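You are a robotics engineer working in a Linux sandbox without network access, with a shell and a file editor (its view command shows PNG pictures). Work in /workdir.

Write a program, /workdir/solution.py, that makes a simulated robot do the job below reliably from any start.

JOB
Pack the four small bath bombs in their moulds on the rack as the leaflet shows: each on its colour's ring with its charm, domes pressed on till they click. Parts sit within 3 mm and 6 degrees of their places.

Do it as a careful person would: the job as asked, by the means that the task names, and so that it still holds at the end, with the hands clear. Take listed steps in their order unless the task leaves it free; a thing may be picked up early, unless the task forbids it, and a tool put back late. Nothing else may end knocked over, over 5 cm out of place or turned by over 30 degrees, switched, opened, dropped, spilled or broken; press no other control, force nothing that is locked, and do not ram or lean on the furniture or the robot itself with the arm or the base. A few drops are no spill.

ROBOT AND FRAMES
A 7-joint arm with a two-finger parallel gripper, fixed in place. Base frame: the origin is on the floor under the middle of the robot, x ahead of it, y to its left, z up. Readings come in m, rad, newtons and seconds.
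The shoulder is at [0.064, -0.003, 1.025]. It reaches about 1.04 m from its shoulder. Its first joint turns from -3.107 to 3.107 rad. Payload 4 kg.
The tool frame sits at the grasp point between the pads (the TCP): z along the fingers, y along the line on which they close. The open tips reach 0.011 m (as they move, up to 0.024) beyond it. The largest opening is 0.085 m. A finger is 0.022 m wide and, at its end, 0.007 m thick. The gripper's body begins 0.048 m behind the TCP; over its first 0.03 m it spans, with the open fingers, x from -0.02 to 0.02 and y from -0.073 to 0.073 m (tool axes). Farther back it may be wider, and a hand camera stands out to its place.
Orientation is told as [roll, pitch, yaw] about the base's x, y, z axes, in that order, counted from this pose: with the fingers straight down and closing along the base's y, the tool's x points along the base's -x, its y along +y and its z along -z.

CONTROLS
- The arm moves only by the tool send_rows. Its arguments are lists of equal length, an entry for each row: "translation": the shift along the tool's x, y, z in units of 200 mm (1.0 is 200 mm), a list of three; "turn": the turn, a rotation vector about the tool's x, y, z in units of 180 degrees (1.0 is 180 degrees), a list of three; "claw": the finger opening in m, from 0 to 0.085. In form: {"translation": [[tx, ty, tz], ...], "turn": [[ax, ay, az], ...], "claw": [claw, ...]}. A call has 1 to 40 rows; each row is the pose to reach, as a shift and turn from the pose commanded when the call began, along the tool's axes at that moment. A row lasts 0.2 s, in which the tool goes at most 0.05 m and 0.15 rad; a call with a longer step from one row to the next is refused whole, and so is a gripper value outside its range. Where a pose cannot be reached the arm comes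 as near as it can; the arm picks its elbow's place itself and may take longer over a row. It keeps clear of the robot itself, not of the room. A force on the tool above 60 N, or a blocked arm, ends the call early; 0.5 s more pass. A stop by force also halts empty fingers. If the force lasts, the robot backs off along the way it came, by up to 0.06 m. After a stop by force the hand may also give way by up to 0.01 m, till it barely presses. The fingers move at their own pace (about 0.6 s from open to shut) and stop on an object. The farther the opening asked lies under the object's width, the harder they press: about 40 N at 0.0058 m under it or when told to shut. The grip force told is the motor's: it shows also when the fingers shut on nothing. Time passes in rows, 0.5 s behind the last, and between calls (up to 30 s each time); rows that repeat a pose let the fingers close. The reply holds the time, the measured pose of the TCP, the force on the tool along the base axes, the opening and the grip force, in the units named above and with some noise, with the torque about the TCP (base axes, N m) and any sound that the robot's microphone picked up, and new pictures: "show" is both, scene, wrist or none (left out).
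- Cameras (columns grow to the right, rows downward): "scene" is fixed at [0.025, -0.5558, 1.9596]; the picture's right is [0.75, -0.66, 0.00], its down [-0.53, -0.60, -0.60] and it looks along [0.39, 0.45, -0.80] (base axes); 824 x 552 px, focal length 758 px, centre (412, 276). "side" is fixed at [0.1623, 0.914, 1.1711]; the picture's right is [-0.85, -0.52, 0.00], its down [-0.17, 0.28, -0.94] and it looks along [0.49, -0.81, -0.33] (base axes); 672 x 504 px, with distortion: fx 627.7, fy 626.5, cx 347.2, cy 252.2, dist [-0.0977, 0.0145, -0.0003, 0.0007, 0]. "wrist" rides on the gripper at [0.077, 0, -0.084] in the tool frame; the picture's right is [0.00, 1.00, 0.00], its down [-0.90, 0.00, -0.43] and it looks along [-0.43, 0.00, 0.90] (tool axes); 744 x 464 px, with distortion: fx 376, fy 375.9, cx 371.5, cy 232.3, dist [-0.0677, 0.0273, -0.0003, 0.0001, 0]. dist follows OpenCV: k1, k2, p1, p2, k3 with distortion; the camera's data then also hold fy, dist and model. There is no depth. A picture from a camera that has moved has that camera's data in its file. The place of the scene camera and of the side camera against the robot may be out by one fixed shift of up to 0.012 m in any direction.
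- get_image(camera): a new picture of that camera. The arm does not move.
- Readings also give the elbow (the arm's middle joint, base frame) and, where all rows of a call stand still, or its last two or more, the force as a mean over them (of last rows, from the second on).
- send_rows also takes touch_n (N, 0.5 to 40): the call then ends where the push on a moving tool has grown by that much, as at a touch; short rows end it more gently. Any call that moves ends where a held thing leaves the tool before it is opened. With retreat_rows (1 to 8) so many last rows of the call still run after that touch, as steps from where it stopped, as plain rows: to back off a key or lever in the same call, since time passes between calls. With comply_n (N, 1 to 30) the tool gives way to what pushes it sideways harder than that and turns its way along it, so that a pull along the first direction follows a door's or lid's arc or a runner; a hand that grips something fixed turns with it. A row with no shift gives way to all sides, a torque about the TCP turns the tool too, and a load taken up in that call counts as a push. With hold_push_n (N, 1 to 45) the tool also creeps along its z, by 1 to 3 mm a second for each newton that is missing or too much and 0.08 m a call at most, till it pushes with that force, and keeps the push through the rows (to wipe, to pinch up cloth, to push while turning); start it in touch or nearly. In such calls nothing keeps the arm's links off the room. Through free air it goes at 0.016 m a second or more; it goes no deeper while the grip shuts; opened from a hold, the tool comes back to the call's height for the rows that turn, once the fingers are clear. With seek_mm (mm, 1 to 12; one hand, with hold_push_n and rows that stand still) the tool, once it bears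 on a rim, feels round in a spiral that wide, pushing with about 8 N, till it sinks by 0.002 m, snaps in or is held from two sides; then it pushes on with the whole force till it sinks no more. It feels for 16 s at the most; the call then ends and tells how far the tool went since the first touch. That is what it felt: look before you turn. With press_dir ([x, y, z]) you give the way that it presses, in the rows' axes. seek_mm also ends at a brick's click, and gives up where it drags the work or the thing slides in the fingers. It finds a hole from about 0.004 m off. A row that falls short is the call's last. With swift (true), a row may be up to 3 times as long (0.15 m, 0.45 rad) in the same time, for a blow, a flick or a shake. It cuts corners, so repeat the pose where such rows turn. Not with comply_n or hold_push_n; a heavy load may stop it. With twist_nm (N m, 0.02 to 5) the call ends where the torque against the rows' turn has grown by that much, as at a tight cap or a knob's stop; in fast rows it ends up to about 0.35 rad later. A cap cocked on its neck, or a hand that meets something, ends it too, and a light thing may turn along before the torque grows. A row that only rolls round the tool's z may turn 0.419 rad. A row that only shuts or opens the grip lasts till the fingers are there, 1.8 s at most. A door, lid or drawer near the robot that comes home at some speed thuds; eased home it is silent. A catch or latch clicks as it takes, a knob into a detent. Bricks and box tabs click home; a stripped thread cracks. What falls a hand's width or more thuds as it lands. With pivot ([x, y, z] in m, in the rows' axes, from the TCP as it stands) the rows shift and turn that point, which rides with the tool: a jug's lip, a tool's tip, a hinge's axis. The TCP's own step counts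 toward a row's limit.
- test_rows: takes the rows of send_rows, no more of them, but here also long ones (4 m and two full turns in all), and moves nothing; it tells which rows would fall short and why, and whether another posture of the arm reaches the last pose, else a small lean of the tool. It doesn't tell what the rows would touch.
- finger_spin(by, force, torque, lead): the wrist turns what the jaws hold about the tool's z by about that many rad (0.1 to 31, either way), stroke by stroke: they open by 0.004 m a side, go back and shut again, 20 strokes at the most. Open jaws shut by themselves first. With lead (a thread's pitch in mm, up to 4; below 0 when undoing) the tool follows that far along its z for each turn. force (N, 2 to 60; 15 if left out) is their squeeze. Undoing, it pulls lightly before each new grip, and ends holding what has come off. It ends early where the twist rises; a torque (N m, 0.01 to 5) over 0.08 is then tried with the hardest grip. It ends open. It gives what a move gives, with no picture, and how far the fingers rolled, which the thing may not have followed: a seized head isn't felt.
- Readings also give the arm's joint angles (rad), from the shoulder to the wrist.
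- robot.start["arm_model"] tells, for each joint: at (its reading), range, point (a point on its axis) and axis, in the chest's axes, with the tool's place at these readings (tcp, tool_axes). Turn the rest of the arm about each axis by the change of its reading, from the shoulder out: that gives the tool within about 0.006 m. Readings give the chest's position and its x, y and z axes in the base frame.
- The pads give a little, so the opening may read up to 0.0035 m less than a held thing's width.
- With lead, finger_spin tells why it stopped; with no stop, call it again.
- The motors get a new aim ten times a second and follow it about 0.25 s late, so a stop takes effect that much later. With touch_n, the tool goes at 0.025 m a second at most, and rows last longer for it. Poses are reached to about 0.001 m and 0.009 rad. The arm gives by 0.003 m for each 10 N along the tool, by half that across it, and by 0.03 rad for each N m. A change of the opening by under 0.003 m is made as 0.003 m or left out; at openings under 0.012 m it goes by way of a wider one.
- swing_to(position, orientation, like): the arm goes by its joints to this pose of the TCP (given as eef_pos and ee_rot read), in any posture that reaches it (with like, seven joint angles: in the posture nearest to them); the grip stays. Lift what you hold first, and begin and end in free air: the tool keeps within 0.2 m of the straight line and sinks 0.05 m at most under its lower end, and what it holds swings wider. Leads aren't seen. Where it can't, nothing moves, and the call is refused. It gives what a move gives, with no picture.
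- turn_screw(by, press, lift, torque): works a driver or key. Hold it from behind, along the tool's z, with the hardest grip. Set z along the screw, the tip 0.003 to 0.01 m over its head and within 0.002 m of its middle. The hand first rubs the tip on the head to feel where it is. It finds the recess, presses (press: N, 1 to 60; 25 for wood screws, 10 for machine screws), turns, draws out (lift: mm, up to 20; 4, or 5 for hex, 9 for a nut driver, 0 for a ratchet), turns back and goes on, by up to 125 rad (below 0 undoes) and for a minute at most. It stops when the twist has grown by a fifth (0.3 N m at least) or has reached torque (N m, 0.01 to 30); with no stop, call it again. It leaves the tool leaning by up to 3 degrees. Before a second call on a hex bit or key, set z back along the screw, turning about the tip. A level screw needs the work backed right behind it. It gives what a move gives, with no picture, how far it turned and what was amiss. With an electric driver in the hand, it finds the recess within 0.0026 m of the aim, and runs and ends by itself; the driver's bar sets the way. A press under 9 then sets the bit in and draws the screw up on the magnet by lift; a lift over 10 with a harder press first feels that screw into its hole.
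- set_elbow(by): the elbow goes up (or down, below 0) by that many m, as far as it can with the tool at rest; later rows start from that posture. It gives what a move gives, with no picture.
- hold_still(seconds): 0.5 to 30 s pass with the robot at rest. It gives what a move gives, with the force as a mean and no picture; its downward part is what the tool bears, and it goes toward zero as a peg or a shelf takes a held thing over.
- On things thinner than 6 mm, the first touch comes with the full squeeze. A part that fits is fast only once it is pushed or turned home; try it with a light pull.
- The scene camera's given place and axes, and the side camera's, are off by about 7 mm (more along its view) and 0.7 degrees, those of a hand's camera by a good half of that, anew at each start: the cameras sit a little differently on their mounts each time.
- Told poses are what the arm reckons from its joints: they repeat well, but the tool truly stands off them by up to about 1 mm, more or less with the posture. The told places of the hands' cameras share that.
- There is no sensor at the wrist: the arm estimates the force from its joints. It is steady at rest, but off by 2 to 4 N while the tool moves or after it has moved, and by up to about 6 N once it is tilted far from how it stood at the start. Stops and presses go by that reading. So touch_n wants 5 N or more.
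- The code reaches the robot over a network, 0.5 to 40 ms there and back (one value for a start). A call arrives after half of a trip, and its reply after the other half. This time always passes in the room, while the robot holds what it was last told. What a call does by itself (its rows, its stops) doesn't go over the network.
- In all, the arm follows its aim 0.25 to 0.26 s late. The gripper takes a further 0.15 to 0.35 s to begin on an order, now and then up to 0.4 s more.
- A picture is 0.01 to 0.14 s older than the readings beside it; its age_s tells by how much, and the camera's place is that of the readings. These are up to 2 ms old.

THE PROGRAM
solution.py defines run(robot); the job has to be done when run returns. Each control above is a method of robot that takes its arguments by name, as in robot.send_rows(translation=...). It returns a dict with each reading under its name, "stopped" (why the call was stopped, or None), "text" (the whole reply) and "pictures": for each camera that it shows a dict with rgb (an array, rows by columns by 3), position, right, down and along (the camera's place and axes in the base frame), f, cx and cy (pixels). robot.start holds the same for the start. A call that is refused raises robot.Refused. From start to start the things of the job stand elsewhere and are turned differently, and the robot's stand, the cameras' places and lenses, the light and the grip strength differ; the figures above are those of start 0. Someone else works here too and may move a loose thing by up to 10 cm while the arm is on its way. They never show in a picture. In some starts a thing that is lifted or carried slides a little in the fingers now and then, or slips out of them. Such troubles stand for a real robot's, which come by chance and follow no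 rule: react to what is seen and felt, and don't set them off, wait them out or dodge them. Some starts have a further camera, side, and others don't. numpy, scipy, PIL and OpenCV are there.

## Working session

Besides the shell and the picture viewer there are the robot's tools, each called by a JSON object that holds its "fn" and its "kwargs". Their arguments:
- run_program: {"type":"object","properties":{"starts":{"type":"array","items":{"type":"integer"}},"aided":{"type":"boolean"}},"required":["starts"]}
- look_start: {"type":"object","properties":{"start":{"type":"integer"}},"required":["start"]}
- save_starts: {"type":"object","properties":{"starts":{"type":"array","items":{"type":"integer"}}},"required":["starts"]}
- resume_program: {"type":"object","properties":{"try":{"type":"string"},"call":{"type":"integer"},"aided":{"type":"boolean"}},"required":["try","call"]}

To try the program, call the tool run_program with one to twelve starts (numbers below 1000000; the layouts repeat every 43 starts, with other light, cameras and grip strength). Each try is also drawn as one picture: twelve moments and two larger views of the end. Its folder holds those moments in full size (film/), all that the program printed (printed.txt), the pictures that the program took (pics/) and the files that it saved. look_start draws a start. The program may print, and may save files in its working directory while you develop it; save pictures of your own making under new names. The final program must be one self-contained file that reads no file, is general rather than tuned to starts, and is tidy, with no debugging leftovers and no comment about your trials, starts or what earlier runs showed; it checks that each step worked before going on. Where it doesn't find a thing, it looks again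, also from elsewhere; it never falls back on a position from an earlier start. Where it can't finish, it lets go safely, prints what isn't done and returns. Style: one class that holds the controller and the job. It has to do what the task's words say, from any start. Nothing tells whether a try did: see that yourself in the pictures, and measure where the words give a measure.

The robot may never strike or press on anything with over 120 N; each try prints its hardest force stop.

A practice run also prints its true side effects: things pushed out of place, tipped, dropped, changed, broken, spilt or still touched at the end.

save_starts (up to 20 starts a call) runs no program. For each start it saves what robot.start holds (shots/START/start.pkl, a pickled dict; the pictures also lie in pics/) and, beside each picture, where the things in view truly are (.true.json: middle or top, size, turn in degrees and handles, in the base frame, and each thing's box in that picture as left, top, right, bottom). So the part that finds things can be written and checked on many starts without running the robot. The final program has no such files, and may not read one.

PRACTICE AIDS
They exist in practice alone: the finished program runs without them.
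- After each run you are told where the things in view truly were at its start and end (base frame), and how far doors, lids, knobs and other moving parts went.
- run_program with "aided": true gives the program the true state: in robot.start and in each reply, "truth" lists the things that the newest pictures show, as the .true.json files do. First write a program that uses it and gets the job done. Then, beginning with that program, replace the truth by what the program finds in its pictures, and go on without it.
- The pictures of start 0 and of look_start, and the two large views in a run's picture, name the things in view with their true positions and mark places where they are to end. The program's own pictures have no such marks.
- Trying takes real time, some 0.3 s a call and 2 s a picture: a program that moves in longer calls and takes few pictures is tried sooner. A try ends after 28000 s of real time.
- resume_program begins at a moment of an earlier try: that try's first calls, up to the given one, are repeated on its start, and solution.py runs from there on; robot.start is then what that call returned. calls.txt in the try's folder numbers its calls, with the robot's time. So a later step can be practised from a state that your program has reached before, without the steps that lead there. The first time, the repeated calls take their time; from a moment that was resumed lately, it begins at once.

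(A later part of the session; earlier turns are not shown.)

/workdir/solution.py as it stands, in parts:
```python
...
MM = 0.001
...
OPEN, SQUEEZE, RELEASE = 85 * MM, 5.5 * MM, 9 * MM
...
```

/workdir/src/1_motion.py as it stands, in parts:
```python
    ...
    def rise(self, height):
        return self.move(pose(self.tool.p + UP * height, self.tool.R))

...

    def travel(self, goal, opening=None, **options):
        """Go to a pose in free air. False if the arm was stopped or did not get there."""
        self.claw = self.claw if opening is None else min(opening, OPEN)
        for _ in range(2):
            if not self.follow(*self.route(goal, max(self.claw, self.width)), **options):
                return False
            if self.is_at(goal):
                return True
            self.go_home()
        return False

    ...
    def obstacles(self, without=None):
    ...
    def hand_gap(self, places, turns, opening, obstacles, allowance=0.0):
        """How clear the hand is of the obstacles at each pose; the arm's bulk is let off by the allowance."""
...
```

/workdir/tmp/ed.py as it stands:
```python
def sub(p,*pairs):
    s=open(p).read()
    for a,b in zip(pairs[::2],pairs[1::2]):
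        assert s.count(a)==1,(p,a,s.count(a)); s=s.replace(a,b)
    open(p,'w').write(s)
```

```bash
cd /workdir && cat src/3_parts.py
```

```text
    # ------------------------------------------------------------------ the parts in pictures

    @staticmethod
    def kind(name):
        return "charm" if name in SYMMETRY else name.split()[-1]

    def spot_parts(self, name, shots, middle, radius):
        """Places within radius of middle where the shots show a part of this name, the likeliest first."""
        kind = self.kind(name)
        if kind in RIMS:
            feature, step, least, heights = "lines", 2.5 * MM, 0.3, HALF_HEIGHT[kind] + np.array([0, TRAY_FLOOR])
            inner = circle(*RIMS[kind], 20)
            outer = inner[::2] * [0.8, 0.8, 1]
        elif kind == "ball":
            feature, step, least, heights = name, 5 * MM, 0.55, np.array([25, 42, 65]) * MM
            inner, outer = np.vstack([circle(8 * MM, 0, 6), circle(18 * MM, 0, 10)]), circle(36 * MM, 0, 12)
        else:
            feature, step, least, heights = name, 4 * MM, 0.4, np.array([8, 20, 35, 50, 66]) * MM
            inner, outer = circle(4 * MM, 3 * MM, 8), circle(22 * MM, 0, 10)
        spots = self.floor_spots(middle, radius, step, self.table + heights)
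        total, views = 0, 0
        for shot in shots:
            inside, share = self.vote(shot, feature, spots, inner)
            seen = (share > 0.7) & ~self.behind_leaflet(shot, spots)
            total, views = total + seen * (inside - 0.6 * self.vote(shot, feature, spots, outer)[0]), views + seen
        score = total / np.maximum(views, 1) * (1 - 0.25 / np.maximum(views, 1)) - 0.5 * (spots[:, 2] - self.table)
        places = []
        while score.max() > least and len(places) < 6:
            places.append(spots[score.argmax()])
            score[np.linalg.norm((spots - places[-1])[:, :2], axis=1) < 45 * MM] = 0
        return places

    def fit_part(self, name, shots, guess, spread, search=False):
        """The part's pose near a guess, or None if the shots don't show it there.

        spread says how far off the guess may be, in place and turn; with search, any turn is tried.
        """
        kind = self.kind(name)
        if kind in RIMS:
            return self.fit_rim(kind, shots, guess, spread)
        if kind == "ball":
            return self.fit_ball(name, shots, guess, spread)
        return self.fit_charm(name, shots, guess, spread, search)

    def fit_rim(self, kind, shots, guess, spread):
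        """Cups and domes show as the bright line of their rim."""
        x, support = self.fit_curves(
            shots, lambda x, _: [(placed(nudged(guess, x), circle(*RIMS[kind], 72)), "pale", "ridge")],
            spread, (7, 4, 3, 2))
        return Record(**vars(nudged(guess, x)), support=support) if support > 0.55 else None

    @staticmethod
    def ball_outline(shot, ball):
        towards = shot.eye.p - ball.p
        sine = BALL_RADIUS / np.linalg.norm(towards)
        out = circle(np.sqrt(1 - sine ** 2), sine) @ rot(lean_to(unit(towards))).T
        return ball.p + out * np.interp(np.arcsin(out @ ball.R[:, 2]), *BALL_PROFILE)[:, None]

    def spot_hole(self, shots, centre):
        """The direction of a ball's hole, which shows as a dark disc in the shots, or None."""
        turns = rot(lean_to(self.directions(3000)))
        axes, total, views = turns[:, :, 2], 0, 0
        for shot in shots:
            inner, outer = (self.project(shot, centre + circle(radius, BALL_RADIUS, 16) @ np.swapaxes(turns, 1, 2))
                            for radius in (HOLE_RADIUS - 1.2 * MM, HOLE_RADIUS + 1.2 * MM))
            dark = self.feature(shot, "dark")
            facing = (unit(shot.eye.p - centre - BALL_RADIUS * axes) * axes).sum(1)
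            seen = (facing > 0.4) & (sample(shot.free, outer).min(1) > 0.5)
            total = total + seen * np.clip(sample(dark, inner) - sample(dark, outer), -0.1, 0.15).mean(1)
            views = views + seen
        score = total / np.maximum(views, 1)
        return axes[score.argmax()] if score.max() > 0.07 else None

    def fit_ball(self, name, shots, guess, spread):
        """A ball's place comes from its outline, its axis from its hole; a hole not seen is taken to face away."""
        def curves(x, shot):
            moved = nudged(ball, x)
            hole = placed(moved, circle(HOLE_RADIUS, BALL_RADIUS, 32))
            in_sight = axis is not None and unit(shot.eye.p - hole[0]) @ ball.R[:, 2] > 0.35
            outline = self.ball_outline(shot, moved)
            return [(outline, "contrast", "edge", outline[:, 2] > floor), (hole, "dark", "fall", in_sight)]

        x, _ = self.fit_curves(shots, lambda x, shot: [(self.ball_outline(shot, pose(guess.p + x, guess.R)), name, "fall")],
                               spread[:3], (12, 6, 4))
        centre = guess.p + x
        floor = centre[2] - 2 * MM if self.on_rack(centre) else -1.0
        axis = self.spot_hole(shots, centre)
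        away = -unit(sum(unit(shot.eye.p - centre) for shot in shots))
        ball = pose(guess.p, guess.R @ rot(lean_to((away if axis is None else axis) @ guess.R)))
        x, support = self.fit_curves(shots, curves, list(spread[:3]) + [0.1] * 3, (4, 3, 2), np.append(x, [0, 0, 0]))
        ball = nudged(ball, x)
        fill = np.array([self.vote(shot, name, ball.p[None], 0.75 * (self.ball_outline(shot, ball) - ball.p))
                         for shot in shots])
        if support < 0.45 or fill.prod(1).sum() < 0.6 * fill[:, 1].sum():
            return None
        return Record(**vars(ball), support=support, sure=axis is not None)

    @staticmethod
    def directions(count):
        """Unit vectors spread evenly over the sphere."""
        z = 1 - 2 * np.arange(count) / (count - 1)
        angle = np.arange(count) * np.pi * (3 - np.sqrt(5))
        return np.c_[np.sqrt(1 - z * z) * np.cos(angle), np.sqrt(1 - z * z) * np.sin(angle), z]

    @staticmethod
    def charm_outline(name):
        t = np.linspace(0, 2 * np.pi, 72, endpoint=False)
        if name == "heart":
            y = 13 * np.cos(t) - 5 * np.cos(2 * t) - 2 * np.cos(3 * t) - np.cos(4 * t)
            return np.c_[12.4 * np.sin(t) ** 3, 0.775 * y + 1] * MM
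        if name == "flower":
            off = wrap(t, np.pi / 3)
            radius = 8.5 * np.cos(off) + np.sqrt(4.3 ** 2 - (8.5 * np.sin(off)) ** 2)
            return np.c_[np.cos(t), np.sin(t)] * radius[:, None] * MM
        if name == "star":
            return circle(1.0, count=10)[:, 1::-1] * np.tile([13.2, 7.7], 5)[:, None] * MM
        side = np.array([(9.8, 4.3), (5, 7.6), (-0.8, 7.6), (-5.2, 5), (-8.3, 2.5), (-13, 7)])
        return np.vstack([(12.3, 0), side, (-11.7, 0), side[::-1] * [1, -1]]) * MM

    def charm_model(self, name):
        """A charm is a plate on a peg: the plate's two edges, a map of the distance to it, and its outer points."""
        if name not in self.models:
            plate = np.zeros((501, 501), np.uint8)
            cv2.fillPoly(plate, [(self.charm_outline(name) * 1e4 + 250).round().astype(np.int32)], 255)
            plate = (cv2.GaussianBlur(plate, (0, 0), 5) > 120).astype(np.uint8)
            inside, outside = (cv2.distanceTransform(m, cv2.DIST_L2, cv2.DIST_MASK_PRECISE) for m in (plate, 1 - plate))
            outline = (cv2.findContours(plate, cv2.RETR_EXTERNAL, cv2.CHAIN_APPROX_NONE)[0][0][::10, 0] - 250) * 1e-4
            edges = [np.c_[outline, np.full(len(outline), z)] for z in (0.3 * MM, PLATE - 0.3 * MM)]
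            hull = cv2.convexHull(outline.astype(np.float32), returnPoints=False).ravel()
            self.models[name] = Record(edges=edges, gaps=(outside - inside).astype(float) * 1e-4, corners=np.vstack(
                [edges[0][hull], edges[1][hull], circle(PEG_RADIUS - 0.5 * MM, -PEG_LENGTH, 12)]))
        return self.models[name]

    def charm_gaps(self, name, charm, points):
        """Signed distances of points from a charm's plate and from its peg."""
        local = (points - charm.p) @ charm.R
        cells = np.moveaxis(local[..., 1::-1], -1, 0) * 1e4 + 250
        side = map_coordinates(self.charm_model(name).gaps, cells, order=1, mode="nearest")
        plate = corner_gap(side + 0.5 * MM, abs(local[..., 2] - PLATE / 2) - PLATE / 2 + 0.5 * MM) - 0.5 * MM
        side = np.hypot(local[..., 0], local[..., 1]) - PEG_RADIUS
        return np.stack([plate, corner_gap(side + MM, abs(local[..., 2]) - PEG_LENGTH + MM) - MM])

    def silhouette(self, shot, name, near):
        """Rays through the outline of the charm-coloured patch at a place, and which of them are its own edge."""
        centre = self.project(shot, near)
        size = 13 * MM * shot.focal[0] / np.linalg.norm(shot.eye.p - near)
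        likeness = self.feature(shot, name)
        core = (cv2.circle(np.zeros_like(likeness), centre.astype(int), int(size), 1, -1) * likeness) > 0.25
        if name == "heart" and core.any():
            # The red table is only a few degrees of hue away, and the light shifts both.
            hsv = self.feature(shot, "hsv")
            limit = np.median(wrap(hsv[core, 0], 360)) + 3.5
            likeness = self.likeness(hsv, limit - 9, *COLOURS[name][1:])
        mask = (cv2.GaussianBlur(likeness, (0, 0), 1) * shot.free > 0.5).astype(np.uint8)
        mask = cv2.morphologyEx(mask, cv2.MORPH_OPEN, cv2.getStructuringElement(cv2.MORPH_ELLIPSE, (3, 3)))
        patches = [c for c in cv2.findContours(mask, cv2.RETR_EXTERNAL, cv2.CHAIN_APPROX_NONE)[0]
                   if 0.4 < cv2.contourArea(c) / size ** 2 < 7 and cv2.pointPolygonTest(c, centre, True) > -size
                   and cv2.arcLength(c, True) < 1.4 * cv2.arcLength(cv2.convexHull(c), True)]
        if not patches:
            return None
        pixels = max(patches, key=cv2.contourArea)[:, 0].astype(float)
        pixels = (np.roll(pixels, 1, 0) + pixels + np.roll(pixels, -1, 0))[::len(pixels) // 70 + 1] / 3
        own = sample(cv2.erode(shot.free, np.ones((5, 5))), pixels) > 0.99
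        return Record(shot=shot, pixels=pixels, own=own, rays=self.rays(shot, pixels[own]))

    def charm_guesses(self, name, views, near):
        """The poses whose outer points best fill the planes that touch the silhouettes."""
        normals, offsets = [0.1 * UP], [0.1 * near[2]]
        for view in views:
            for out in circle(1.0, count=14)[:, :2]:
                k = (view.pixels @ out).argmax()
                if view.own[k]:
                    a, b = self.rays(view.shot, view.pixels[k] + np.array([[out[1], -out[0]], [-out[1], out[0]]]))
                    normals.append(unit(np.cross(b, a)))
                    offsets.append(normals[-1] @ view.shot.eye.p)
        normals = np.array(normals)
        spins = rot(np.arange(0, 360 / SYMMETRY[name], 12)[:, None] * DEG * UP)
        turns = (rot(lean_to(self.directions(200)))[:, None] @ spins).reshape(-1, 3, 3)
        corners = self.charm_model(name).corners.T.astype(np.float32)
        wanted = offsets - ((normals @ turns).astype(np.float32) @ corners).max(2)
        places = wanted @ np.linalg.pinv(normals).T
        misfit = abs(places @ normals.T - wanted).sum(1)
        guesses = []
        for _ in range(12):
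            k = misfit.argmin()
            guesses.append(pose(places[k], turns[k]))
            misfit[(turns * turns[k]).sum((1, 2)) > 1 + 2 * np.cos(30 * DEG)] = np.inf
        return guesses

    def match_charm(self, name, views, guess, spread):
        """Move a charm till the silhouettes' rays graze it; a peg that points down may be hidden in a hole."""
        def misses(x):
            return self.charm_gaps(name, nudged(guess, x), nearest)[piece, every] - x[6]

        rays = np.vstack([view.rays for view in views])
        eyes = np.vstack([np.broadcast_to(view.shot.eye.p, view.rays.shape) for view in views])
        every, x, spread = np.arange(len(rays)), np.zeros(7), np.append(spread, 0.1 * MM)
        for noise in np.array([1.5, 1.5, 1, 0.7, 0.5, 0.4, 0.4, 0.4]) * MM:
            charm = nudged(guess, x)
            depths = ((charm.p - eyes) * rays).sum(1)[:, None] + np.arange(-16, 16.1, 0.8) * MM
            points = eyes[:, None] + depths[..., None] * rays[:, None]
            gaps = self.charm_gaps(name, charm, points)
            plate, peg = gaps.min(2)
            piece = ((peg < plate) & ((abs(peg) < abs(plate)) | (tilt(charm.R) > 30 * DEG))).astype(int)
            nearest = points[every, gaps[piece, every].argmin(1)]
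            x = solve(lambda y: misses(y) / noise, x, spread, 1)
        off = abs(misses(x)) / (0.4 * MM)
        return Record(**vars(nudged(guess, x)), misfit=np.log1p(off ** 2).mean(), support=(off < 2).mean())

    def sharpen_charm(self, name, views, charm, spread):
        """Fit the plate's edges that face the camera to the edges in the pictures."""
        def in_sight(shot, edge):
            points = placed(charm, edge)
            way = points[:, None] + unit(shot.eye.p - points)[:, None] * np.arange(2, 20, 1.5)[:, None] * MM
            return self.charm_gaps(name, charm, way).min((0, 2)) > -0.1 * MM

        edges = {id(view.shot.raw): [(edge, in_sight(view.shot, edge)) for edge in self.charm_model(name).edges]
                 for view in views}
        x, _ = self.fit_curves(
            [view.shot for view in views],
            lambda x, shot: [(placed(nudged(charm, x), edge), "contrast", "edge", shown)
                             for edge, shown in edges[id(shot.raw)]], spread, (2.5, 2, 1.5, 1.5))
        return Record(**{**vars(charm), **vars(nudged(charm, x))})

    def fit_charm(self, name, shots, guess, spread, search):
        views = [self.silhouette(shot, name, guess.p) for shot in shots]
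        views = [view for view in views if view and view.own.sum() > 20]
        if not views:
            return None
        starts = [guess]
        if search:
            starts, spread = self.charm_guesses(name, views, guess.p), [0.01] * 3 + [0.5] * 3
        fits = [self.match_charm(name, views, start, spread) for start in starts]
        if search:
            best = min(fits, key=lambda fit: fit.misfit)
            over = rot([np.pi, 0, 0] if name == "fish" else [0, np.pi, 0])
            fits.append(self.match_charm(name, views, pose(placed(best, PLATE * UP), best.R @ over), spread))
            for fit in fits:
                sunk = self.table - placed(fit, self.charm_model(name).corners)[:, 2].min()
                fit.misfit += max(sunk - 1.5 * MM, 0) / (10 * MM) + self.peg_doubt(name, fit, views)
        best = min(fits, key=lambda fit: fit.misfit)
        best.lead = min((fit.misfit - best.misfit for fit in fits
                         if self.turn_between(name, fit.R, best.R) > 25 * DEG), default=1.0)
        return self.sharpen_charm(name, views, best, spread) if best.support > 0.5 else None

    def peg_doubt(self, name, charm, views):
        """A peg that points up must have the charm's colour, and its edge has to show against the plate."""
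        if tilt(charm.R) < 110 * DEG:
            return 0.0
        end = placed(charm, circle(PEG_RADIUS - 0.3 * MM, -PEG_LENGTH, 24))
        core = placed(charm, circle(PEG_RADIUS - 1.5 * MM, -PEG_LENGTH, 12))
        colour = np.mean([sample(self.feature(v.shot, name), self.project(v.shot, core)).mean() for v in views])
        facing = max(views, key=lambda v: unit(charm.p - v.shot.eye.p) @ charm.R[:, 2]).shot
        edge = np.median(self.trace(facing, 1.5, end, "contrast", "edge").strength)
        return 0.5 * (1 - colour) + 0.4 * ramp(edge, 0.12, 0.05) - 0.1

    @staticmethod
    def turn_between(name, first, second):
        """The least turn that takes a part from one set of axes to the other, as far as one can tell them apart."""
        relative = first.T @ second
        if name not in SYMMETRY:
            return tilt(relative)
        return np.hypot(tilt(relative), wrap(heading(relative), 2 * np.pi / SYMMETRY[name]))
```

```bash
cd /workdir && cat src/4_plan.py
```

```text
    # ------------------------------------------------------------------ planning views and grasps

    def look(self, target, distance, others=(), extent=(0.035, 0.035), without=None, wrist=None):
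        """Take a shot of a place: from above, or from another side than the other shots; wrist asks for a roll."""
        ways = np.vstack([UP] + [circle(np.sin(slant), np.cos(slant), 12) for slant in np.array([15, 30, 45]) * DEG])
        yaw, pitch, outward = combinations(np.arange(0, 360, 15), [25, 12, 0], [0, 12, 25]).T * DEG
        hinge = unit(np.cross(target - SHOULDER, UP))
        turns = rot(outward[:, None] * hinge) @ rot(yaw[:, None] * UP) @ rot(pitch[:, None] * [0, 1, 0]) @ FINGERS_DOWN
        way, turn = combinations(range(len(ways)), range(len(turns))).astype(int).T
        ways, turns = ways[way], turns[turn]
        eyes = target + distance * ways
        places = eyes - turns @ CAMERA_AT
        local = (target + circle(1.0, count=8) * [*extent, 0] - eyes[:, None]) @ turns @ CAMERA_AXES
        x, y = np.moveaxis(local[..., :2] / np.maximum(local[..., 2:], 1e-3), -1, 0)
        outside = np.max([abs(x) - 0.85, -0.55 - y, y - 0.2, 0 * x], 0)
        shade = np.linalg.norm((places - 0.11 * turns[:, :, 2] - target)[:, :2], axis=1)
        slack = self.slack(places, turns)
        unwanted = (0.3 if wrist is None else 5) * self.wrist_travel(places, turns, wrist)
        cost = (30 * outside.mean(1) + (x * x + y * y).mean(1) + 1.5 * np.exp(-(shade / 0.08) ** 2)
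                + (np.arccos(ways[:, 2]) / (50 * DEG if others else 25 * DEG)) ** 2 + 2 * ramp(slack, 1, 0.4)
                + unwanted + 0.5 * tilt(turns @ FINGERS_DOWN) ** 2)
        for shot in others:
            cost += 5 * np.exp(-(np.linalg.norm(ways - unit(shot.eye.p - target), axis=1) / 0.55) ** 2)
        best = np.argsort(np.where(slack > 0.4, cost, cost + 100))[:500]
        obstacles = self.obstacles(without)
        sight = target + ways[best, None] * np.arange(0.035, 0.12, 0.015)[:, None]
        cost = (cost[best] + 100 * (slack[best] <= 0.4) + 3 * ramp(self.gap(sight, obstacles).min(1), 0.012, -0.005)
                + 200 * ramp(self.hand_gap(places[best], turns[best], self.claw, self.obstacles()), 0.015, -0.05)
                + 50 * ramp(self.hand_gap(places[best], turns[best], self.claw, self.keep_outs), 0.0, -0.05))
        k = best[cost.argmin()]
        self.travel(pose(places[k], turns[k]), show="wrist")
        return self.snap()

    def snap(self):
        """A shot from where the hand is, with the picture that came with the last move if there is one."""
        if self.picture is None:
            self.picture = self.robot.get_image(camera="wrist")["pictures"]["wrist"]
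        return self.develop(self.picture)

    def contacts(self, name, closing):
        """For each closing direction across a part: the outermost contacts (along, across), two on each side."""
        kind = self.kind(name)
        if kind != "charm":
            return np.tile(RADIUS[kind] * np.array([(1, 0), (1, 0), (-1, 0), (-1, 0)]), (len(closing), 1, 1))
        outline = self.charm_model(name).edges[0]
        along, across = closing @ outline.T, np.cross(UP, closing) @ outline.T
        found = []
        for side in (1, -1):
            extreme = side * (side * along).max(1)
            touching = np.where(abs(along - extreme[:, None]) < 0.25 * MM, across, np.nan)
            found += [np.c_[extreme, np.nanmin(touching, 1)], np.c_[extreme, np.nanmax(touching, 1)]]
        return np.stack(found, 1)

    def grasps(self, part):
        """The ways to take a part where it lies: tool poses in the part's frame, with widths and costs."""
        charm = self.kind(part.name) == "charm"
        low, high = GRIP_BAND[self.kind(part.name)]
        spin, pitch = combinations(np.arange(0, 360, 5 if charm else 10), np.arange(-180, 180, 7.5)).T * DEG
        closing = np.c_[np.cos(spin), np.sin(spin), 0 * spin]
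        across = np.cross(UP, closing)
        approach = -np.cos(pitch)[:, None] * UP + np.sin(pitch)[:, None] * across
        turns = np.stack([np.cross(closing, approach), closing, approach], -1)
        contacts = self.contacts(part.name, closing)
        width = contacts[:, 0, 0] - contacts[:, 2, 0]
        skew = np.maximum(contacts[:, 0, 1] - contacts[:, 3, 1], contacts[:, 2, 1] - contacts[:, 1, 1]).clip(0) / width
        points = contacts[..., :1] * closing[:, None] + contacts[..., 1:] * across[:, None] + UP * (low + high) / 2
        usable = ((approach @ part.R[2] < -np.cos(56 * DEG)) & (abs(closing @ part.R[2]) < 0.45) & (skew < 0.25)
                  & (self.slack(part.p, part.R @ turns) > 0.2))
        depths = np.array([1.3, 0.8, 0.5, 0.15] + [-0.15] * charm) * (high - low) / 2
        shifts = np.array([-8, -4, 0, 4, 8] if charm else [0]) * MM
        k, depth, shift = combinations(np.flatnonzero(usable), depths, shifts).T
        k = k.astype(int)
        turns, width, points = turns[k], width[k], points[k]
        tips = points.mean(1) + turns[:, :, 2] * depth[:, None] + turns[:, :, 0] * shift[:, None]
        band = np.linspace(low - high, high - low, 16)[:, None] / 2 * UP
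        on_pad = (points[:, :, None] + band - tips[:, None, None]) @ turns[:, None]
        cover = ((abs(on_pad[..., 0]) < 10 * MM) & (on_pad[..., 2] < 0)).mean(2).min(1) * (high - low)
        cost = ((skew[k] / 0.12) ** 2 + (np.maximum(8 * MM - cover, 0) / (2.5 * MM)) ** 2 + (shift / (8 * MM)) ** 2
                + 0.5 * (tilt(turns @ FINGERS_DOWN) / (45 * DEG)) ** 2)
        keep = cover > 2.9 * MM
        places = tips - turns[:, :, 2] * self.tip(width)[:, None]
        return Record(p=places[keep], R=turns[keep], width=width[keep], cost=cost[keep])

    def pose_cost(self, places, turns):
        slack = self.slack(places, turns)
        slant = tilt(turns @ FINGERS_DOWN)
        return np.where((slack > 0.45) & (slant < 58 * DEG), (slant / (25 * DEG)) ** 2 + 2 * ramp(slack, 1, 0.45), np.inf)

    def room_cost(self, places, turns, width, spare, obstacles):
        """The cost of how near the hand comes to things, with the fingers on a part and open round it."""
        near = [thing for thing in obstacles if self.gap(places[::20], [thing]).min() < 0.13]
        gap = np.minimum(self.hand_gap(places, turns, width, near), self.hand_gap(places, turns, width + spare, near))
        return (np.where(gap > 0.3 * MM, 4 * ramp(gap, 3 * MM, 0) ** 2 + 0.5 * ramp(gap, 8 * MM, 0), np.inf)
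                + 20 * ramp(self.hand_gap(places, turns, width + spare, self.keep_outs), 0, -0.03))

    def surface_points(self, name):
        """Points that span a part, in its own frame."""
        kind = self.kind(name)
        if kind == "charm":
            return self.charm_model(name).corners
        return np.vstack([circle(radius * MM, z * MM, 12) for radius, z in OUTER_CIRCLES[kind]])

    def seat_targets(self, part, seat):
        """Poses on the seat, each with its turns; a charm may also go in turned wrongly, to be taken again from above."""
        period = 360 / SYMMETRY.get(part.name, 24)
        yaws = np.union1d(np.arange(0, 360, period), np.arange(0, 360, 15))
        costs = np.where(yaws % period == 0, 0, np.inf if self.on_seat(part, seat) else 8)
        return [Record(p=seat.p, R=seat.R, yaws=yaws * DEG, costs=costs + lift / MM, lift=lift, seated=True)
                for lift in np.array([0, 1.5, 3, 5]) * MM]

    def rest_targets(self, part):
        """Poses on a free spot, more upright than the part is now or turned about, to take it anew from there."""
        spots = [np.append(part.p[:2], self.table + TRAY_FLOOR)]
        if self.tray:
            spots += list(placed(self.tray, combinations([0.017], np.arange(-0.1, 0.11, 0.025), [TRAY_FLOOR - TRAY_RIM])))
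        rim = circle(RADIUS[self.kind(part.name)], 10 * MM, 12)
        room = np.minimum(self.gap(np.array(spots)[:, None] + rim, self.obstacles(part)).min(1), 5 * MM)
        room += 0.1 * np.minimum(self.gap(np.array(spots) + UP * 0.05, self.obstacles(part)), 0.04)
        spot = spots[np.argmax(room - 0.005 * np.linalg.norm(spots - part.p, axis=1))]
        lean, yaws, targets = lean_to(part.R[:, 2]), np.arange(0, 360, 20) * DEG, []
        for left in np.unique(np.maximum(tilt(part.R) - np.array([0, 45, 75, 90, 105, 180]) * DEG, 0)):
            R = rot(unit(lean) * (left - tilt(part.R))) @ part.R
            p = spot - UP * (self.surface_points(part.name) @ R[2]).min()
            targets += [Record(p=p, R=R, yaws=yaws, costs=0 * yaws + 15 + left / (5 * DEG) + lift / (2 * MM),
                               lift=lift, seated=False) for lift in (0, 3 * MM, 6 * MM)]
        return targets

    def plan(self, part, seat):
        """The cheapest grasp and target for a part: on its seat if the hand can do that, else on a free spot."""
        grasps, obstacles = self.grasps(part), self.obstacles(part)
        places, turns = placed(part, grasps.p), part.R @ grasps.R
        grasps.cost += self.pose_cost(places, turns) + 0.1 * self.wrist_travel(places, turns)
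        grasps.spare = np.zeros(len(places))
        usable = np.flatnonzero(np.isfinite(grasps.cost))
        for k in np.array_split(usable, len(usable) // 1000 + 1) if len(usable) else []:
            wide, narrow = (self.room_cost(places[k], turns[k], grasps.width[k], spare, obstacles) for spare in SPARES)
            grasps.cost[k] += np.minimum(wide, narrow + 1)
            grasps.spare[k] = np.where(wide < narrow + 1, *SPARES)
        grasps = Record(**{key: values[np.isfinite(grasps.cost)] for key, values in vars(grasps).items()})
        best = Record(cost=1e3, grasp=None)
        for target in self.seat_targets(part, seat) + self.rest_targets(part):
            if len(grasps.cost) and grasps.cost.min() + target.costs.min() < best.cost:
                best = self.pair_up(grasps, target, obstacles, best)
        return best if best.grasp else None

    def pair_up(self, grasps, target, obstacles, best):
        """Improve on a plan with some grasp and some turn of this target; pairs are checked from the likeliest on."""
        beneath = [thing for thing in obstacles if self.gap(target.p - UP * np.arange(0, 0.08, 0.004)[:, None], [thing]).min() < 0]
        offsets, turns, middle = grasps.p @ target.R.T, target.R @ grasps.R, target.p + UP * target.lift
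        spins = rot(target.yaws[:, None] * UP)
        places, spun = middle + offsets @ np.swapaxes(spins, 1, 2), spins[:, None] @ turns
        costs = grasps.cost + target.costs[:, None] + self.pose_cost(places, spun)
        bounds = costs + self.room_cost(middle + offsets, turns, grasps.width, RELEASE, beneath)
        order = np.argsort(bounds, axis=None)
        for start in range(0, min(len(order), 30000), 500):
            t, g = np.unravel_index(order[start:start + 500], costs.shape)
            if bounds[t[0], g[0]] > best.cost - 0.3:
                break
            total = costs[t, g] + self.room_cost(places[t, g], spun[t, g], grasps.width[g], RELEASE, obstacles)
            t, g = t[total.argmin()], g[total.argmin()]
            if total.min() < best.cost:
                best = Record(grasp=pose(grasps.p[g], grasps.R[g]), width=grasps.width[g], spare=grasps.spare[g], cost=total.min(),
                              target=Record(p=target.p, R=spins[t] @ target.R, lift=target.lift, seated=target.seated))
        return best
```

```bash
cd /workdir && cat src/5_job.py; cat tmp/dbg.py
```

```text
    # ------------------------------------------------------------------ finding things

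    def lookouts(self):
        """Shots from high over the table, a stretch at a time."""
        for y, yaw in ((0.0, -20), (0.2, -10), (-0.25, -45), (0.35, 10), (-0.1, -100)):
            self.travel(pose([0.56 - 0.2 * abs(y), y, SHOULDER[2] + 0.075],
                             rot(UP * yaw * DEG) @ rot([0, 5 * DEG, 0]) @ FINGERS_DOWN), show="wrist")
            yield self.snap()

    def survey(self):
        """Find the rack and the leaflet, and what to keep out of. False if there is no rack to be seen."""
        for shot in self.lookouts():
            if self.rack is None:
                rack = self.spot_rack(shot, self.table + np.arange(-0.045, 0.09, 0.03))
                if rack is None:
                    continue
                self.balance_white(shot, rack)
                self.rack, first = self.fit_rack(shot, rack, 0.03)[0], shot
                self.table = self.rack.p[2] - RACK_HEIGHT
            self.leaflet = self.spot_leaflet(shot)
            if self.leaflet:
                break
        if self.rack is None:
            return False
        self.keep_outs = [self.block(pose(self.rack.p + [ahead + 0.5, left, 0]), [0.5, half], height)
                          for ahead, left, half, height in ((0.11, 0, 1, 0.05), (0.12, -0.38, 0.28, 0.16), (0.25, 0, 1, 0.45))]
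        self.calibrate(first)
        return True

    def calibrate(self, first):
        """Measure the camera's mount on the rings, and the table's height by touching the rack's middle."""
        shots = [first]
        for distance, wrist in ((0.3, 2.6), (0.24, 1.4), (0.3, 0.0), (0.25, -1.4)):
            shots.append(self.look(self.rack.p, distance, shots[1:], (0.085, 0.085), wrist=wrist))
            self.track_rack(shots[-1:])
        shots = [shot for shot in shots if self.fit_rack(shot, self.rack)[1] > 0.5]
        self.rack = self.fit_mount(shots, self.rack, 0.02)[0]
        self.balance_white(shots[-1], self.rack)
        self.table = self.rack.p[2] - RACK_HEIGHT
        height = self.feel(self.rack.p, 12 * MM)
        if height is not None and abs(height) < 6 * MM:
            self.rack.p[2] += height - abs(self.tool.R[2, :2]) @ [11 * MM, 7 * MM]
            self.rack = self.fit_mount(shots, self.rack, 0.1 * MM)[0]
            self.table = self.rack.p[2] - RACK_HEIGHT
        self.rise(0.03)

    def feel(self, point, beyond):
        """Bring the shut fingertips down on a point. Gives how far above it they touched, or None."""
        yaw, outward = combinations(np.arange(0, 360, 15), np.arange(0, 30, 2)).T * DEG
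        turns = rot(outward[:, None] * unit(np.cross(point - SHOULDER, UP))) @ rot(yaw[:, None] * UP) @ FINGERS_DOWN
        places = point - self.tip(0) * turns[:, :, 2]
        k = np.argmin(self.pose_cost(places, turns) + self.room_cost(places + 0.02 * UP, turns, 0, 0, self.obstacles())
                      + 0.01 * self.wrist_travel(places, turns))
        if not self.travel(pose(places[k] + 0.03 * UP, turns[k]), 0.0):
            return None
        if self.move(pose(places[k] + 0.01 * UP, turns[k]), touch_n=TOUCH_N):
            self.move(pose(places[k] - beyond * UP, turns[k]), 2 * MM, touch_n=TOUCH_N)
        height = self.tool.p[2] - places[k][2]
        return height if self.stopped or height > 3 * MM - beyond else None

    def carry_along(self, old, new, half):
        """A rack or tray has moved: so have the parts on it."""
        change = joined(new, inverse(old))
        for part in self.parts:
            if (abs((part.p - old.p) @ old.R)[:2] < half).all() and not (self.held and part is self.held.part):
                vars(part).update(vars(joined(change, part)))

    def track_rack(self, shots):
        """Find the rack anew in the last of these shots that shows it. False if none does."""
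        for shot in reversed(shots):
            rack, support = self.fit_rack(shot, self.rack)
            if support < 0.4:
                rack = self.spot_rack(shot, [self.rack.p[2]])
                rack, support = self.fit_rack(shot, rack) if rack else (None, 0)
            if support >= 0.4:
                self.carry_along(self.rack, rack, RACK_HALF)
                self.rack = rack
                return True
        return False

    def find_rack_again(self):
        """The rack is not in the hand's view any more: look for it from above, then from high up."""
        return (self.track_rack([self.look(self.rack.p, 0.32, extent=(0.12, 0.12))])
                or any(self.track_rack([shot]) for shot in self.lookouts()))

    def track_tray(self, shot):
        tray = self.tray and self.fit_tray(shot, self.tray) or self.spot_tray(shot)
        if tray and self.tray:
            self.carry_along(self.tray, tray, TRAY_HALF)
        self.tray = tray or self.tray

    def stations(self):
        """Where to look for parts: on both sides of the rack, then all round."""
        return [np.append(self.rack.p[:2] + shift, self.table) for shift in
                ((-0.03, -0.29), (-0.06, 0.27), (-0.06, 0.0), (-0.08, 0.5), (0.1, 0.0), (-0.06, -0.5), (0.1, -0.25))]

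    def take_stock(self, middle, wanted=None):
        """Look at a stretch of the table from two sides and note the loose parts; gives doubtful ones of the wanted name."""
        shots, doubtful = [], []
        for distance in (0.33, 0.3):
            shots.append(self.look(middle, distance, shots, (0.09, 0.18)))
        if middle[1] > self.rack.p[1] + 0.1:
            self.track_tray(shots[0])
        for name in dict.fromkeys(self.part_name(*step) for step in STEPS if step not in self.packed):
            for place in self.spot_parts(name, shots, middle, 0.25):
                found = self.fit_part(name, shots, pose(place), LOOSE, search=True)
                if found and found.support > 0.7 and getattr(found, "misfit", 0) < 1.25 and self.is_plausible(name, found):
                    self.note(Record(name=name, p=found.p, R=found.R))
                    if name not in RIMS:
                        break
                elif name == wanted and self.is_plausible(name, pose(place)):
                    doubtful.append(Record(name=name, **vars(pose(place))))
        return doubtful[:3]

    def is_plausible(self, name, found):
        """Whether a loose part can lie there: at a likely height, and not where a cup or a packed part is."""
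        height = found.p[2] - self.table - HALF_HEIGHT[self.kind(name)]
        highest = 72 * MM if self.on_rack(found.p) else 30 * MM if name in SYMMETRY else 12 * MM
        taken = [part for part in self.parts if self.is_packed(part) and part.name == name
                 or name == "dome" and part.name == "cup"]
        printed = self.leaflet is not None and (found.p - self.leaflet.p) @ self.leaflet.R[:, 2] < 10 * MM and (
            abs((found.p - self.leaflet.p) @ self.leaflet.R[:, 0] - LEAFLET_MIDDLE[0]) < LEAFLET_HALF[0])
        return (-6 * MM < height < highest and not printed
                and all(np.linalg.norm((part.p - found.p)[:2]) > 30 * MM for part in taken))

    def note(self, part):
        """Enter a part in the list, in place of what was known of it."""
        self.parts = [other for other in self.parts if other.name != part.name or self.is_packed(other)
                      or part.name in RIMS and np.linalg.norm(other.p - part.p) > 30 * MM] + [part]

    def is_packed(self, part):
        return any(part is other for other in self.packed.values())

    def on_rack(self, point):
        return (abs((point - self.rack.p) @ self.rack.R)[:2] < RACK_HALF + 10 * MM).all()

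    def inspect(self, part, settled=False):
        """Measure a part from close by; a settled one is known to a few millimetres and degrees. False if it is not there."""
        shots, found = [], None
        while len(shots) < 4 and not self.is_certain(found, len(shots)):
            shots.append(self.look(part.p, 0.18, shots, without=part))
            if len(shots) == 1 and self.on_rack(part.p):
                self.track_rack(shots)
            if len(shots) < 2 + (part.name in SYMMETRY and not settled):
                continue
            found = self.fit_part(part.name, shots, part, NEAR) if settled else None
            if not self.is_certain(found, len(shots)):
                places = self.spot_parts(part.name, shots, part.p, 0.03) + [part.p]
                found = self.fit_part(part.name, shots, pose(places[0]), LOOSE, search=True) or found
            if not (found and self.is_plausible(part.name, found)):
                return False
        part.p, part.R = found.p, found.R
        return True

    @staticmethod
    def is_certain(found, views):
        """Whether a fit leaves no doubt of the way a charm lies or of where a ball's hole is."""
        return (found is not None and getattr(found, "lead", 1) > 0.15 and getattr(found, "misfit", 0) < 0.9
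                and (getattr(found, "sure", True) or views > 2))

    def find(self, name, near):
        """The loose part of this name that is nearest to a place, measured afresh; None if none is found anywhere."""
        near = near.copy()
        for station in [None, near] + self.stations():
            doubtful = [] if station is None else self.take_stock(np.append(station[:2], self.table), name)
            known = [part for part in self.parts if part.name == name and not self.is_packed(part)]
            for part in sorted(known, key=lambda other: np.linalg.norm(other.p - near)) + doubtful:
                there = self.inspect(part)
                self.parts = [other for other in self.parts if other is not part]
                if there:
                    self.note(part)
                    return part
                if station is None:
                    near[:] = part.p
                    break
        return None

    # ------------------------------------------------------------------ handling

    def seat(self, name, colour):
        return joined(self.rack, pose(RINGS[colour] + UP * SEAT_HEIGHT[self.kind(name)]))

    @staticmethod
    def on_seat(part, seat):
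        return np.linalg.norm(part.p - seat.p) < 6 * MM and tilt(part.R) < 20 * DEG

    def misplacement(self, part, colour):
        """How far a part is from its seat, as a share of what is allowed."""
        seat = self.seat(part.name, colour)
        return max(np.linalg.norm(part.p - seat.p) / PLACE_TOLERANCE,
                   self.turn_between(part.name, seat.R, part.R) / TURN_TOLERANCE)

    @staticmethod
    def way_out(tool):
        """The steepest way up that runs along the pads."""
        return unit(UP - tool.R[:, 1] * tool.R[2, 1])

    def back_off(self, part):
        self.move(pose(self.tool.p + self.way_out(self.tool) * self.depth(part), self.tool.R), 8 * MM)

    def depth(self, part):
        """From how far above the hand comes down slowly on a part."""
        return 2 * HALF_HEIGHT[self.kind(part.name)] + 10 * MM

    def is_still_there(self, part):
        seen = self.fit_part(part.name, [self.snap()], part, SHIFTED)
        return seen is not None and np.linalg.norm(seen.p - part.p) < 2.5 * MM

    def see_in_hand(self, shot):
        """Measure how the held part sits in the fingers now."""
        local = Record(**{**vars(shot), "eye": joined(inverse(self.tool), shot.eye)})
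        name = self.held.part.name
        seen = self.fit_part(name, [local], self.held.pose, RIM_IN_HAND if name in RIMS else IN_HAND)
        if self.is_certain(seen, 1):
            self.held.pose = pose(seen.p, seen.R)

    def pick(self, part, plan, wary):
        """Close the fingers on a part. False if it has been moved meanwhile or is not felt between them."""
        goal = joined(part, plan.grasp)
        if not self.travel(pose(goal.p + self.way_out(goal) * self.depth(part), goal.R), plan.width + plan.spare):
            return False
        self.move(goal, 5 * MM, touch_n=TOUCH_N, show="wrist")
        expected = joined(inverse(self.tool), part)
        if np.linalg.norm(self.tool.p - goal.p) < 2.5 * MM and (not wary or self.is_still_there(part)):
            self.set_claw(plan.width - SQUEEZE)
            if self.grip > 8 and abs(self.width - plan.width + 1.5 * MM) < 3 * MM:
                expected.p[1] = inverse(plan.grasp).p[1]
                self.held = Record(part=part, pose=expected, points=placed(expected, self.surface_points(part.name)))
                return True
            self.set_claw(plan.width + plan.spare)
        self.back_off(part)
        return False

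    def holding(self):
        """Whether the part is still between the fingers; if not, it is noted as lying under them."""
        if self.held and (self.grip < 4 or "left the tool" in (self.stopped or "")):
            self.held.part.p = np.append(self.tool.p[:2], self.table + 0.03)
            self.held = None
        return self.held is not None

    def put(self, plan, colour):
        """Carry the held part to its target and let go of it there; where it won't go in, it is taken back."""
        part, target = self.held.part, plan.target
        turn, nudges = self.rack.R.T @ target.R, [0 * UP, 0 * UP] + list(circle(1.3 * MM, count=4))
        for _ in range(10):
            goal = joined(target, inverse(self.held.pose))
            arrived = self.travel(pose(goal.p + UP * self.depth(part), goal.R), show="wrist")
            if not self.holding():
                return False
            if not arrived:
                continue
            shot, before = self.snap(), self.rack
            self.see_in_hand(shot)
            if target.seated:
                if not self.track_rack([shot]):
                    self.find_rack_again()
                target.p, target.R = self.aim(part.name, colour) + nudges.pop(0), self.rack.R @ turn
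                if np.linalg.norm(self.tool.p - goal.p - UP * self.depth(part)) + np.linalg.norm(self.rack.p - before.p) > 8 * MM:
                    nudges.insert(0, 0 * UP)
                    continue
            if self.set_down(target) or not target.seated or not self.holding():
                break
            if not nudges:
                target = Record(p=part.p, R=part.R, lift=0, seated=False)
        if not self.holding():
            return False
        vars(part).update(vars(joined(self.tool, self.held.pose)))
        part.p[2] = min(part.p[2], target.p[2])
        self.held = None
        self.set_claw(plan.width + RELEASE)
        self.back_off(part)
        return target.seated

    def aim(self, name, colour):
        """Where a part has to go: a charm's peg aims between its seat and the hole of the ball."""
        seat = self.seat(name, colour).p
        if name in SYMMETRY:
            seat[:2] += 0.6 * (placed(self.packed["ball", colour], UP * BALL_RADIUS / 2) - seat)[:2]
        return seat

    def set_down(self, target):
        """Lower the held part on its target. False if it meets something before it is there."""
        turn = target.R @ self.held.pose.R.T
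        goal = pose(target.p - turn @ self.held.pose.p, turn)
        above = pose(goal.p + UP * 12 * MM, goal.R)
        for _ in range(3):
            self.move(above, 5 * MM, touch_n=TOUCH_N)
            if self.stopped or np.linalg.norm((self.tool.p - above.p)[:2]) < 0.5 * MM:
                break
        if not self.stopped:
            self.move(pose(goal.p + UP * (target.lift - 1.5 * MM), goal.R), 2 * MM, touch_n=TOUCH_N)
        return self.tool.p[2] < goal.p[2] + target.lift + 2.5 * MM

    def press(self, dome, seat):
        """Feel for a dome on its seat, and press it down with the shut fingertips till it clicks. False if it isn't there."""
        clicks = self.clicks
        height = self.feel(seat.p + UP * HALF_HEIGHT["dome"], 8 * MM)
        if height is not None:
            dome.p, dome.R = seat.p + UP * max(height, 0), seat.R
            spot, rest = self.tool, self.force[2]
            for _ in range(14 if height < 6 * MM else 0):
                if self.clicks > clicks or self.force[2] - rest > PRESS_N or not self.move(
                        pose(np.append(spot.p[:2], self.tool.p[2] - 4 * MM), spot.R)):
                    break
        self.rise(0.05)
        return height is not None

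    # ------------------------------------------------------------------ the job

    @staticmethod
    def part_name(stage, colour):
        return {"ball": colour + " ball", "charm": CHARMS[colour]}.get(stage, stage)

    def bring(self, stage, colour):
        """Get one part on its seat, and a dome pressed on. False if that did not work out."""
        name, part, balked, clicks = self.part_name(stage, colour), None, 0, self.clicks
        near = self.seat(name, colour).p
        for attempt in range(ATTEMPTS + 1):
            part = part or self.find(name, near)
            if part is None:
                return False
            if self.clicks > clicks if stage == "dome" else self.misplacement(part, colour) < min(0.65 + 0.05 * attempt, 1):
                self.packed[stage, colour] = part
                return True
            plan = self.plan(part, self.seat(name, colour)) if attempt < ATTEMPTS else None
            wary = balked < 2 and not (stage == "dome" and self.on_rack(part.p))
            picked = plan is not None and self.pick(part, plan, wary)
            balked = 0 if picked else balked + 1
            settled = picked and self.put(plan, colour)
            seat, near = self.seat(name, colour), part.p
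            if stage == "dome":
                known = self.clicks > clicks or np.linalg.norm((near - seat.p)[:2]) < 25 * MM and self.press(part, seat)
            else:
                known = settled and self.inspect(part, True)
            part = part if known else None
        return False

    def review(self, stage):
        """Look over a finished step; a part that has left its seat since counts as loose again."""
        shots = []
        for _ in range(2):
            shots.append(self.look(self.rack.p + UP * SEAT_HEIGHT[stage], 0.22, shots, (0.07, 0.07)))
        self.track_rack(shots)
        for colour in CHARMS:
            part = self.packed[stage, colour]
            seen = self.fit_part(part.name, shots, part, NEAR)
            if seen is None or self.misplacement(Record(name=part.name, p=seen.p, R=seen.R), colour) > 0.8:
                del self.packed[stage, colour]
                if self.inspect(part, True) and self.misplacement(part, colour) < 1:
                    self.packed[stage, colour] = part

    def finish(self, stage):
        """Do one step of the leaflet on all four rings, the far ones first. False if a ring is left without its part."""
        for _ in range(3):
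            todo = [colour for colour in CHARMS if (stage, colour) not in self.packed]
            todo.sort(key=lambda colour: -self.seat(stage, colour).p[0])
            if not all([self.bring(stage, colour) for colour in todo]):
                return False
            if stage != "dome":
                self.review(stage)
            if all((stage, colour) in self.packed for colour in CHARMS):
                return True
        return False

    def pack(self):
        self.go_home()
        if self.survey():
            for station in self.stations()[:2]:
                self.take_stock(station)
            for stage in STAGES:
                if not self.finish(stage):
                    break

    def run(self):
        self.pack()
        self.set_claw(OPEN)
        self.go_home()
        undone = [f"{stage} on the {colour} ring" for stage, colour in STEPS if (stage, colour) not in self.packed]
        print("Not done: " + ", ".join(undone) if undone else "All four bath bombs are packed.")


def run(robot):
    BathBombPacker(robot).run()


# ---------------------------------------------------------------- practice only
import pickle, time, traceback


class Recorder:
    def __init__(s, robot):
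        s.robot, s.start, s.Refused, s.log = robot, robot.start, robot.Refused, []
        s.keep('start', {}, robot.start)

    def keep(s, name, kw, r):
        r = dict(r)
        r['pictures'] = {k: {a: b for a, b in v.items() if a != 'rgb'} for k, v in (r.get('pictures') or {}).items()}
        s.log.append((name, kw, r))

    def __getattr__(s, name):
        def call(**kw):
            try:
                r = getattr(s.robot, name)(**kw)
            except s.Refused as e:
                s.log.append((name, kw, {'refused': str(e)})); print('!! REFUSED', name, e); raise
            s.keep(name, kw, r)
            return r
        return call


def mm(v): return str(np.round(np.asarray(v) * 1000, 1).tolist()).replace(' ', '')


class Debug(BathBombPacker):
    truth, now, events = [], 0, []

    def say(s, *a, loud=False):
        line = f'{len(s.robot.log) - 1:3d} {s.now:5.0f} ' + ' '.join(map(str, a))
        print(line)
        if loud: s.events.append(line)

    def absorb(s, r):
        super().absorb(r); s.now = r['time']
        if r.get('truth'): s.truth = r['truth']
        for l in r.get('text', '').splitlines():
            if l.startswith('heard'): s.say('    ', l, loud='snap' not in l)
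        if s.stopped and 'as much as was asked' not in s.stopped: s.say('  ! stopped', s.stopped[:70], loud=True)

    def tr(s, name, p):
        T = [t for t in s.truth if all(w in t['name'].split() for w in name.split()) and 'large' not in t['name']]
        return min(T, key=lambda t: np.linalg.norm(t['centre'] - p)) if T else None

    def cmp(s, name, q):
        t = s.tr(name, q.p); o = f'{name} {mm(q.p)} t{tilt(q.R) / DEG:.1f}' + (f' y{heading(q.R) / DEG:.0f}' if name in SYMMETRY else '')
        return o + (f" | err {mm(q.p - t['centre'])} t{t['tilt']}" + (f" y{t['yaw']:.0f}" if name in SYMMETRY else '') if t else '')

    def survey(s):
        r = super().survey()
        if r: s.say('rack', mm(s.rack.p), round(heading(s.rack.R) / DEG, 1), 'table', mm(s.table), 'mount', mm(s.mount), 'white', s.white, 'leaflet', s.leaflet and mm(s.leaflet.p))
        return r

    def travel(s, goal, *a, **k):
        r = super().travel(goal, *a, **k)
        if not r: s.say('  ! travel failed', mm(goal.p), mm(s.tool.p - goal.p), loud=not s.stopped)
        return r

    def go_home(s):
        s.say('  home', loud=bool(s.rack) and len(s.packed) < 16); return super().go_home()

    def feel(s, p, b):
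        r = super().feel(p, b); s.say('  feel', r and mm(r), mm(s.tool.p + s.tip(0) * s.tool.R[:, 2] - p), 'lean', round(tilt(s.tool.R @ FINGERS_DOWN) / DEG), s.force); return r

    def take_stock(s, m, *a):
        r = super().take_stock(m, *a); s.say('stock', mm(m), 'tray', s.tray and mm(s.tray.p), loud=len(s.packed) > 0)
        for q in s.parts:
            if np.linalg.norm((q.p - m)[:2]) < .3 and not s.is_packed(q): s.say('     ', s.cmp(q.name, q))
        return r

    def track_rack(s, shots):
        old = s.rack; r = super().track_rack(shots)
        if not r or np.linalg.norm(s.rack.p - old.p) > .0007: s.say('  rack', r, mm(s.rack.p - old.p), loud=not r or np.linalg.norm(s.rack.p - old.p) > .003 and len(s.packed) > 0)
        return r

    def fit_part(s, name, shots, guess, spread, search=False):
        s.last = f = super().fit_part(name, shots, guess, spread, search); s.nviews = len(shots)
        return f

    def qual(s):
        return ' '.join(f'{k}={float(v):.2f}' for k, v in vars(s.last).items() if k not in 'pR') if s.last else 'none'

    def inspect(s, part, *a, **k):
        r = super().inspect(part, *a, **k); s.say('  inspect', r, s.nviews, s.cmp(part.name, part), s.qual(), loud=not r); return r

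    def misplacement(s, part, colour):
        m = super().misplacement(part, colour); seat = s.seat(part.name, colour)
        if m < 100 and np.linalg.norm(part.p - seat.p) < .02:
            s.say('  misplacement', part.name, round(m, 2), mm(part.p - seat.p), round(s.turn_between(part.name, seat.R, part.R) / DEG, 1), loud=m > .65)
        return m

    def plan(s, part, seat):
        t = time.process_time(); r = super().plan(part, seat)
        if r:
            g = joined(part, r.grasp); e = joined(r.target, r.grasp)
            s.say(f'  plan cost {r.cost:.1f} w {mm(r.width)} spare {mm(r.spare)} lean {tilt(g.R @ FINGERS_DOWN) / DEG:.0f}->{tilt(e.R @ FINGERS_DOWN) / DEG:.0f}',
                  f'seated {r.target.seated} lift {mm(r.target.lift)} cpu {time.process_time() - t:.1f}', loud=not r.target.seated)
        else: s.say('  ! no plan', part.name, loud=True)
        return r

    def see_in_hand(s, shot):
        e = s.held.pose; super().see_in_hand(shot); r = s.held.pose; n = s.held.part.name
        s.say('  in hand', mm(r.p - e.p), round(s.turn_between(n, r.R, e.R) / DEG, 1), s.qual(), s.cmp(n, joined(s.tool, r)), loud=not s.last)

    def is_still_there(s, part):
        r = super().is_still_there(part); s.say('  at grasp', r, s.last and mm(s.last.p - part.p), s.qual(), s.cmp(part.name, part), loud=not r); return r

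    def set_claw(s, o):
        super().set_claw(o); s.say('    claw', mm(o), mm(s.width), s.grip)

    def pick(s, part, plan, *a):
        r = super().pick(part, plan, *a)
        if not r: s.say('  ! pick failed', part.name, loud=True)
        return r

    def move(s, goal, *a, **k):
        r = super().move(goal, *a, **k)
        if k.get('touch_n') or s.force[2] > 8: s.say('    guarded', 'free' if r else 'TOUCH', mm(s.tool.p - goal.p), s.force)
        return r

    def set_down(s, target, *a):
        r = super().set_down(target, *a); s.say('  set down', r, mm(joined(s.tool, s.held.pose).p - target.p), loud=not r); return r

    def press(s, d, seat):
        c = s.clicks; r = super().press(d, seat); s.say('  press', r, s.clicks - c, loud=s.clicks == c); return r

    def review(s, st):
        s.say('REVIEW', st); super().review(st)

    def bring(s, stage, colour):
        s.say('BRING', stage, colour); r = super().bring(stage, colour)
        if not r: s.say('!! FAILED', stage, colour, loud=True)
        return r


def run(robot):
    rec = Recorder(robot); b = Debug(rec)
    try:
        b.run()
    except Exception:
        print(traceback.format_exc()[-600:])
    print('EVENTS'); print('\n'.join(e[:110] for e in b.events[:14])); print('packed', len(b.packed), 'calls', len(rec.log), 'pics', sum(bool(r.get('pictures')) for _, _, r in rec.log), 'time', b.now)
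    pickle.dump(rec.log, open('log.pkl', 'wb'))
```

```bash
cd /workdir && cat tmp/ed.py tmp/mk.py && python - <<'E'
from tmp.ed import sub
sub('src/1_motion.py','''        """Go to a pose in free air. False if the arm was stopped or did not get there."""
        self.claw = self.claw if opening is None else min(opening, OPEN)
''','''        """Go to a pose in free air, with empty fingers at this opening. False if the arm did not get there."""
        if self.held is None:
            if self.hand_gap(self.tool.p[None], self.tool.R[None], opening, self.obstacles())[0] < 5 * MM:
                self.rise(0.03)
            self.claw = min(opening, OPEN)
''','def travel(self, goal, opening=None, **options)','def travel(self, goal, opening=OPEN, **options)')
sub('src/4_plan.py','self.hand_gap(places[best], turns[best], self.claw, self.obstacles())','self.hand_gap(places[best], turns[best], OPEN, self.obstacles())',
 'self.hand_gap(places[best], turns[best], self.claw, self.keep_outs)','self.hand_gap(places[best], turns[best], OPEN, self.keep_outs)')
E
python -m tmp.mk dbg && wc -l solution.py
```

```text
def sub(p,*pairs):
    s=open(p).read()
    for a,b in zip(pairs[::2],pairs[1::2]):
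        assert s.count(a)==1,(p,a,s.count(a)); s=s.replace(a,b)
    open(p,'w').write(s)
import glob,sys
def source(): return ''.join(open(f).read() for f in sorted(glob.glob('/workdir/src/[0-9]_*.py')))
if __name__=='__main__':
    open('/workdir/solution.py','w').write(source()+(open('/workdir/tmp/dbg.py').read() if 'dbg' in sys.argv else ''))
1554 solution.py
```

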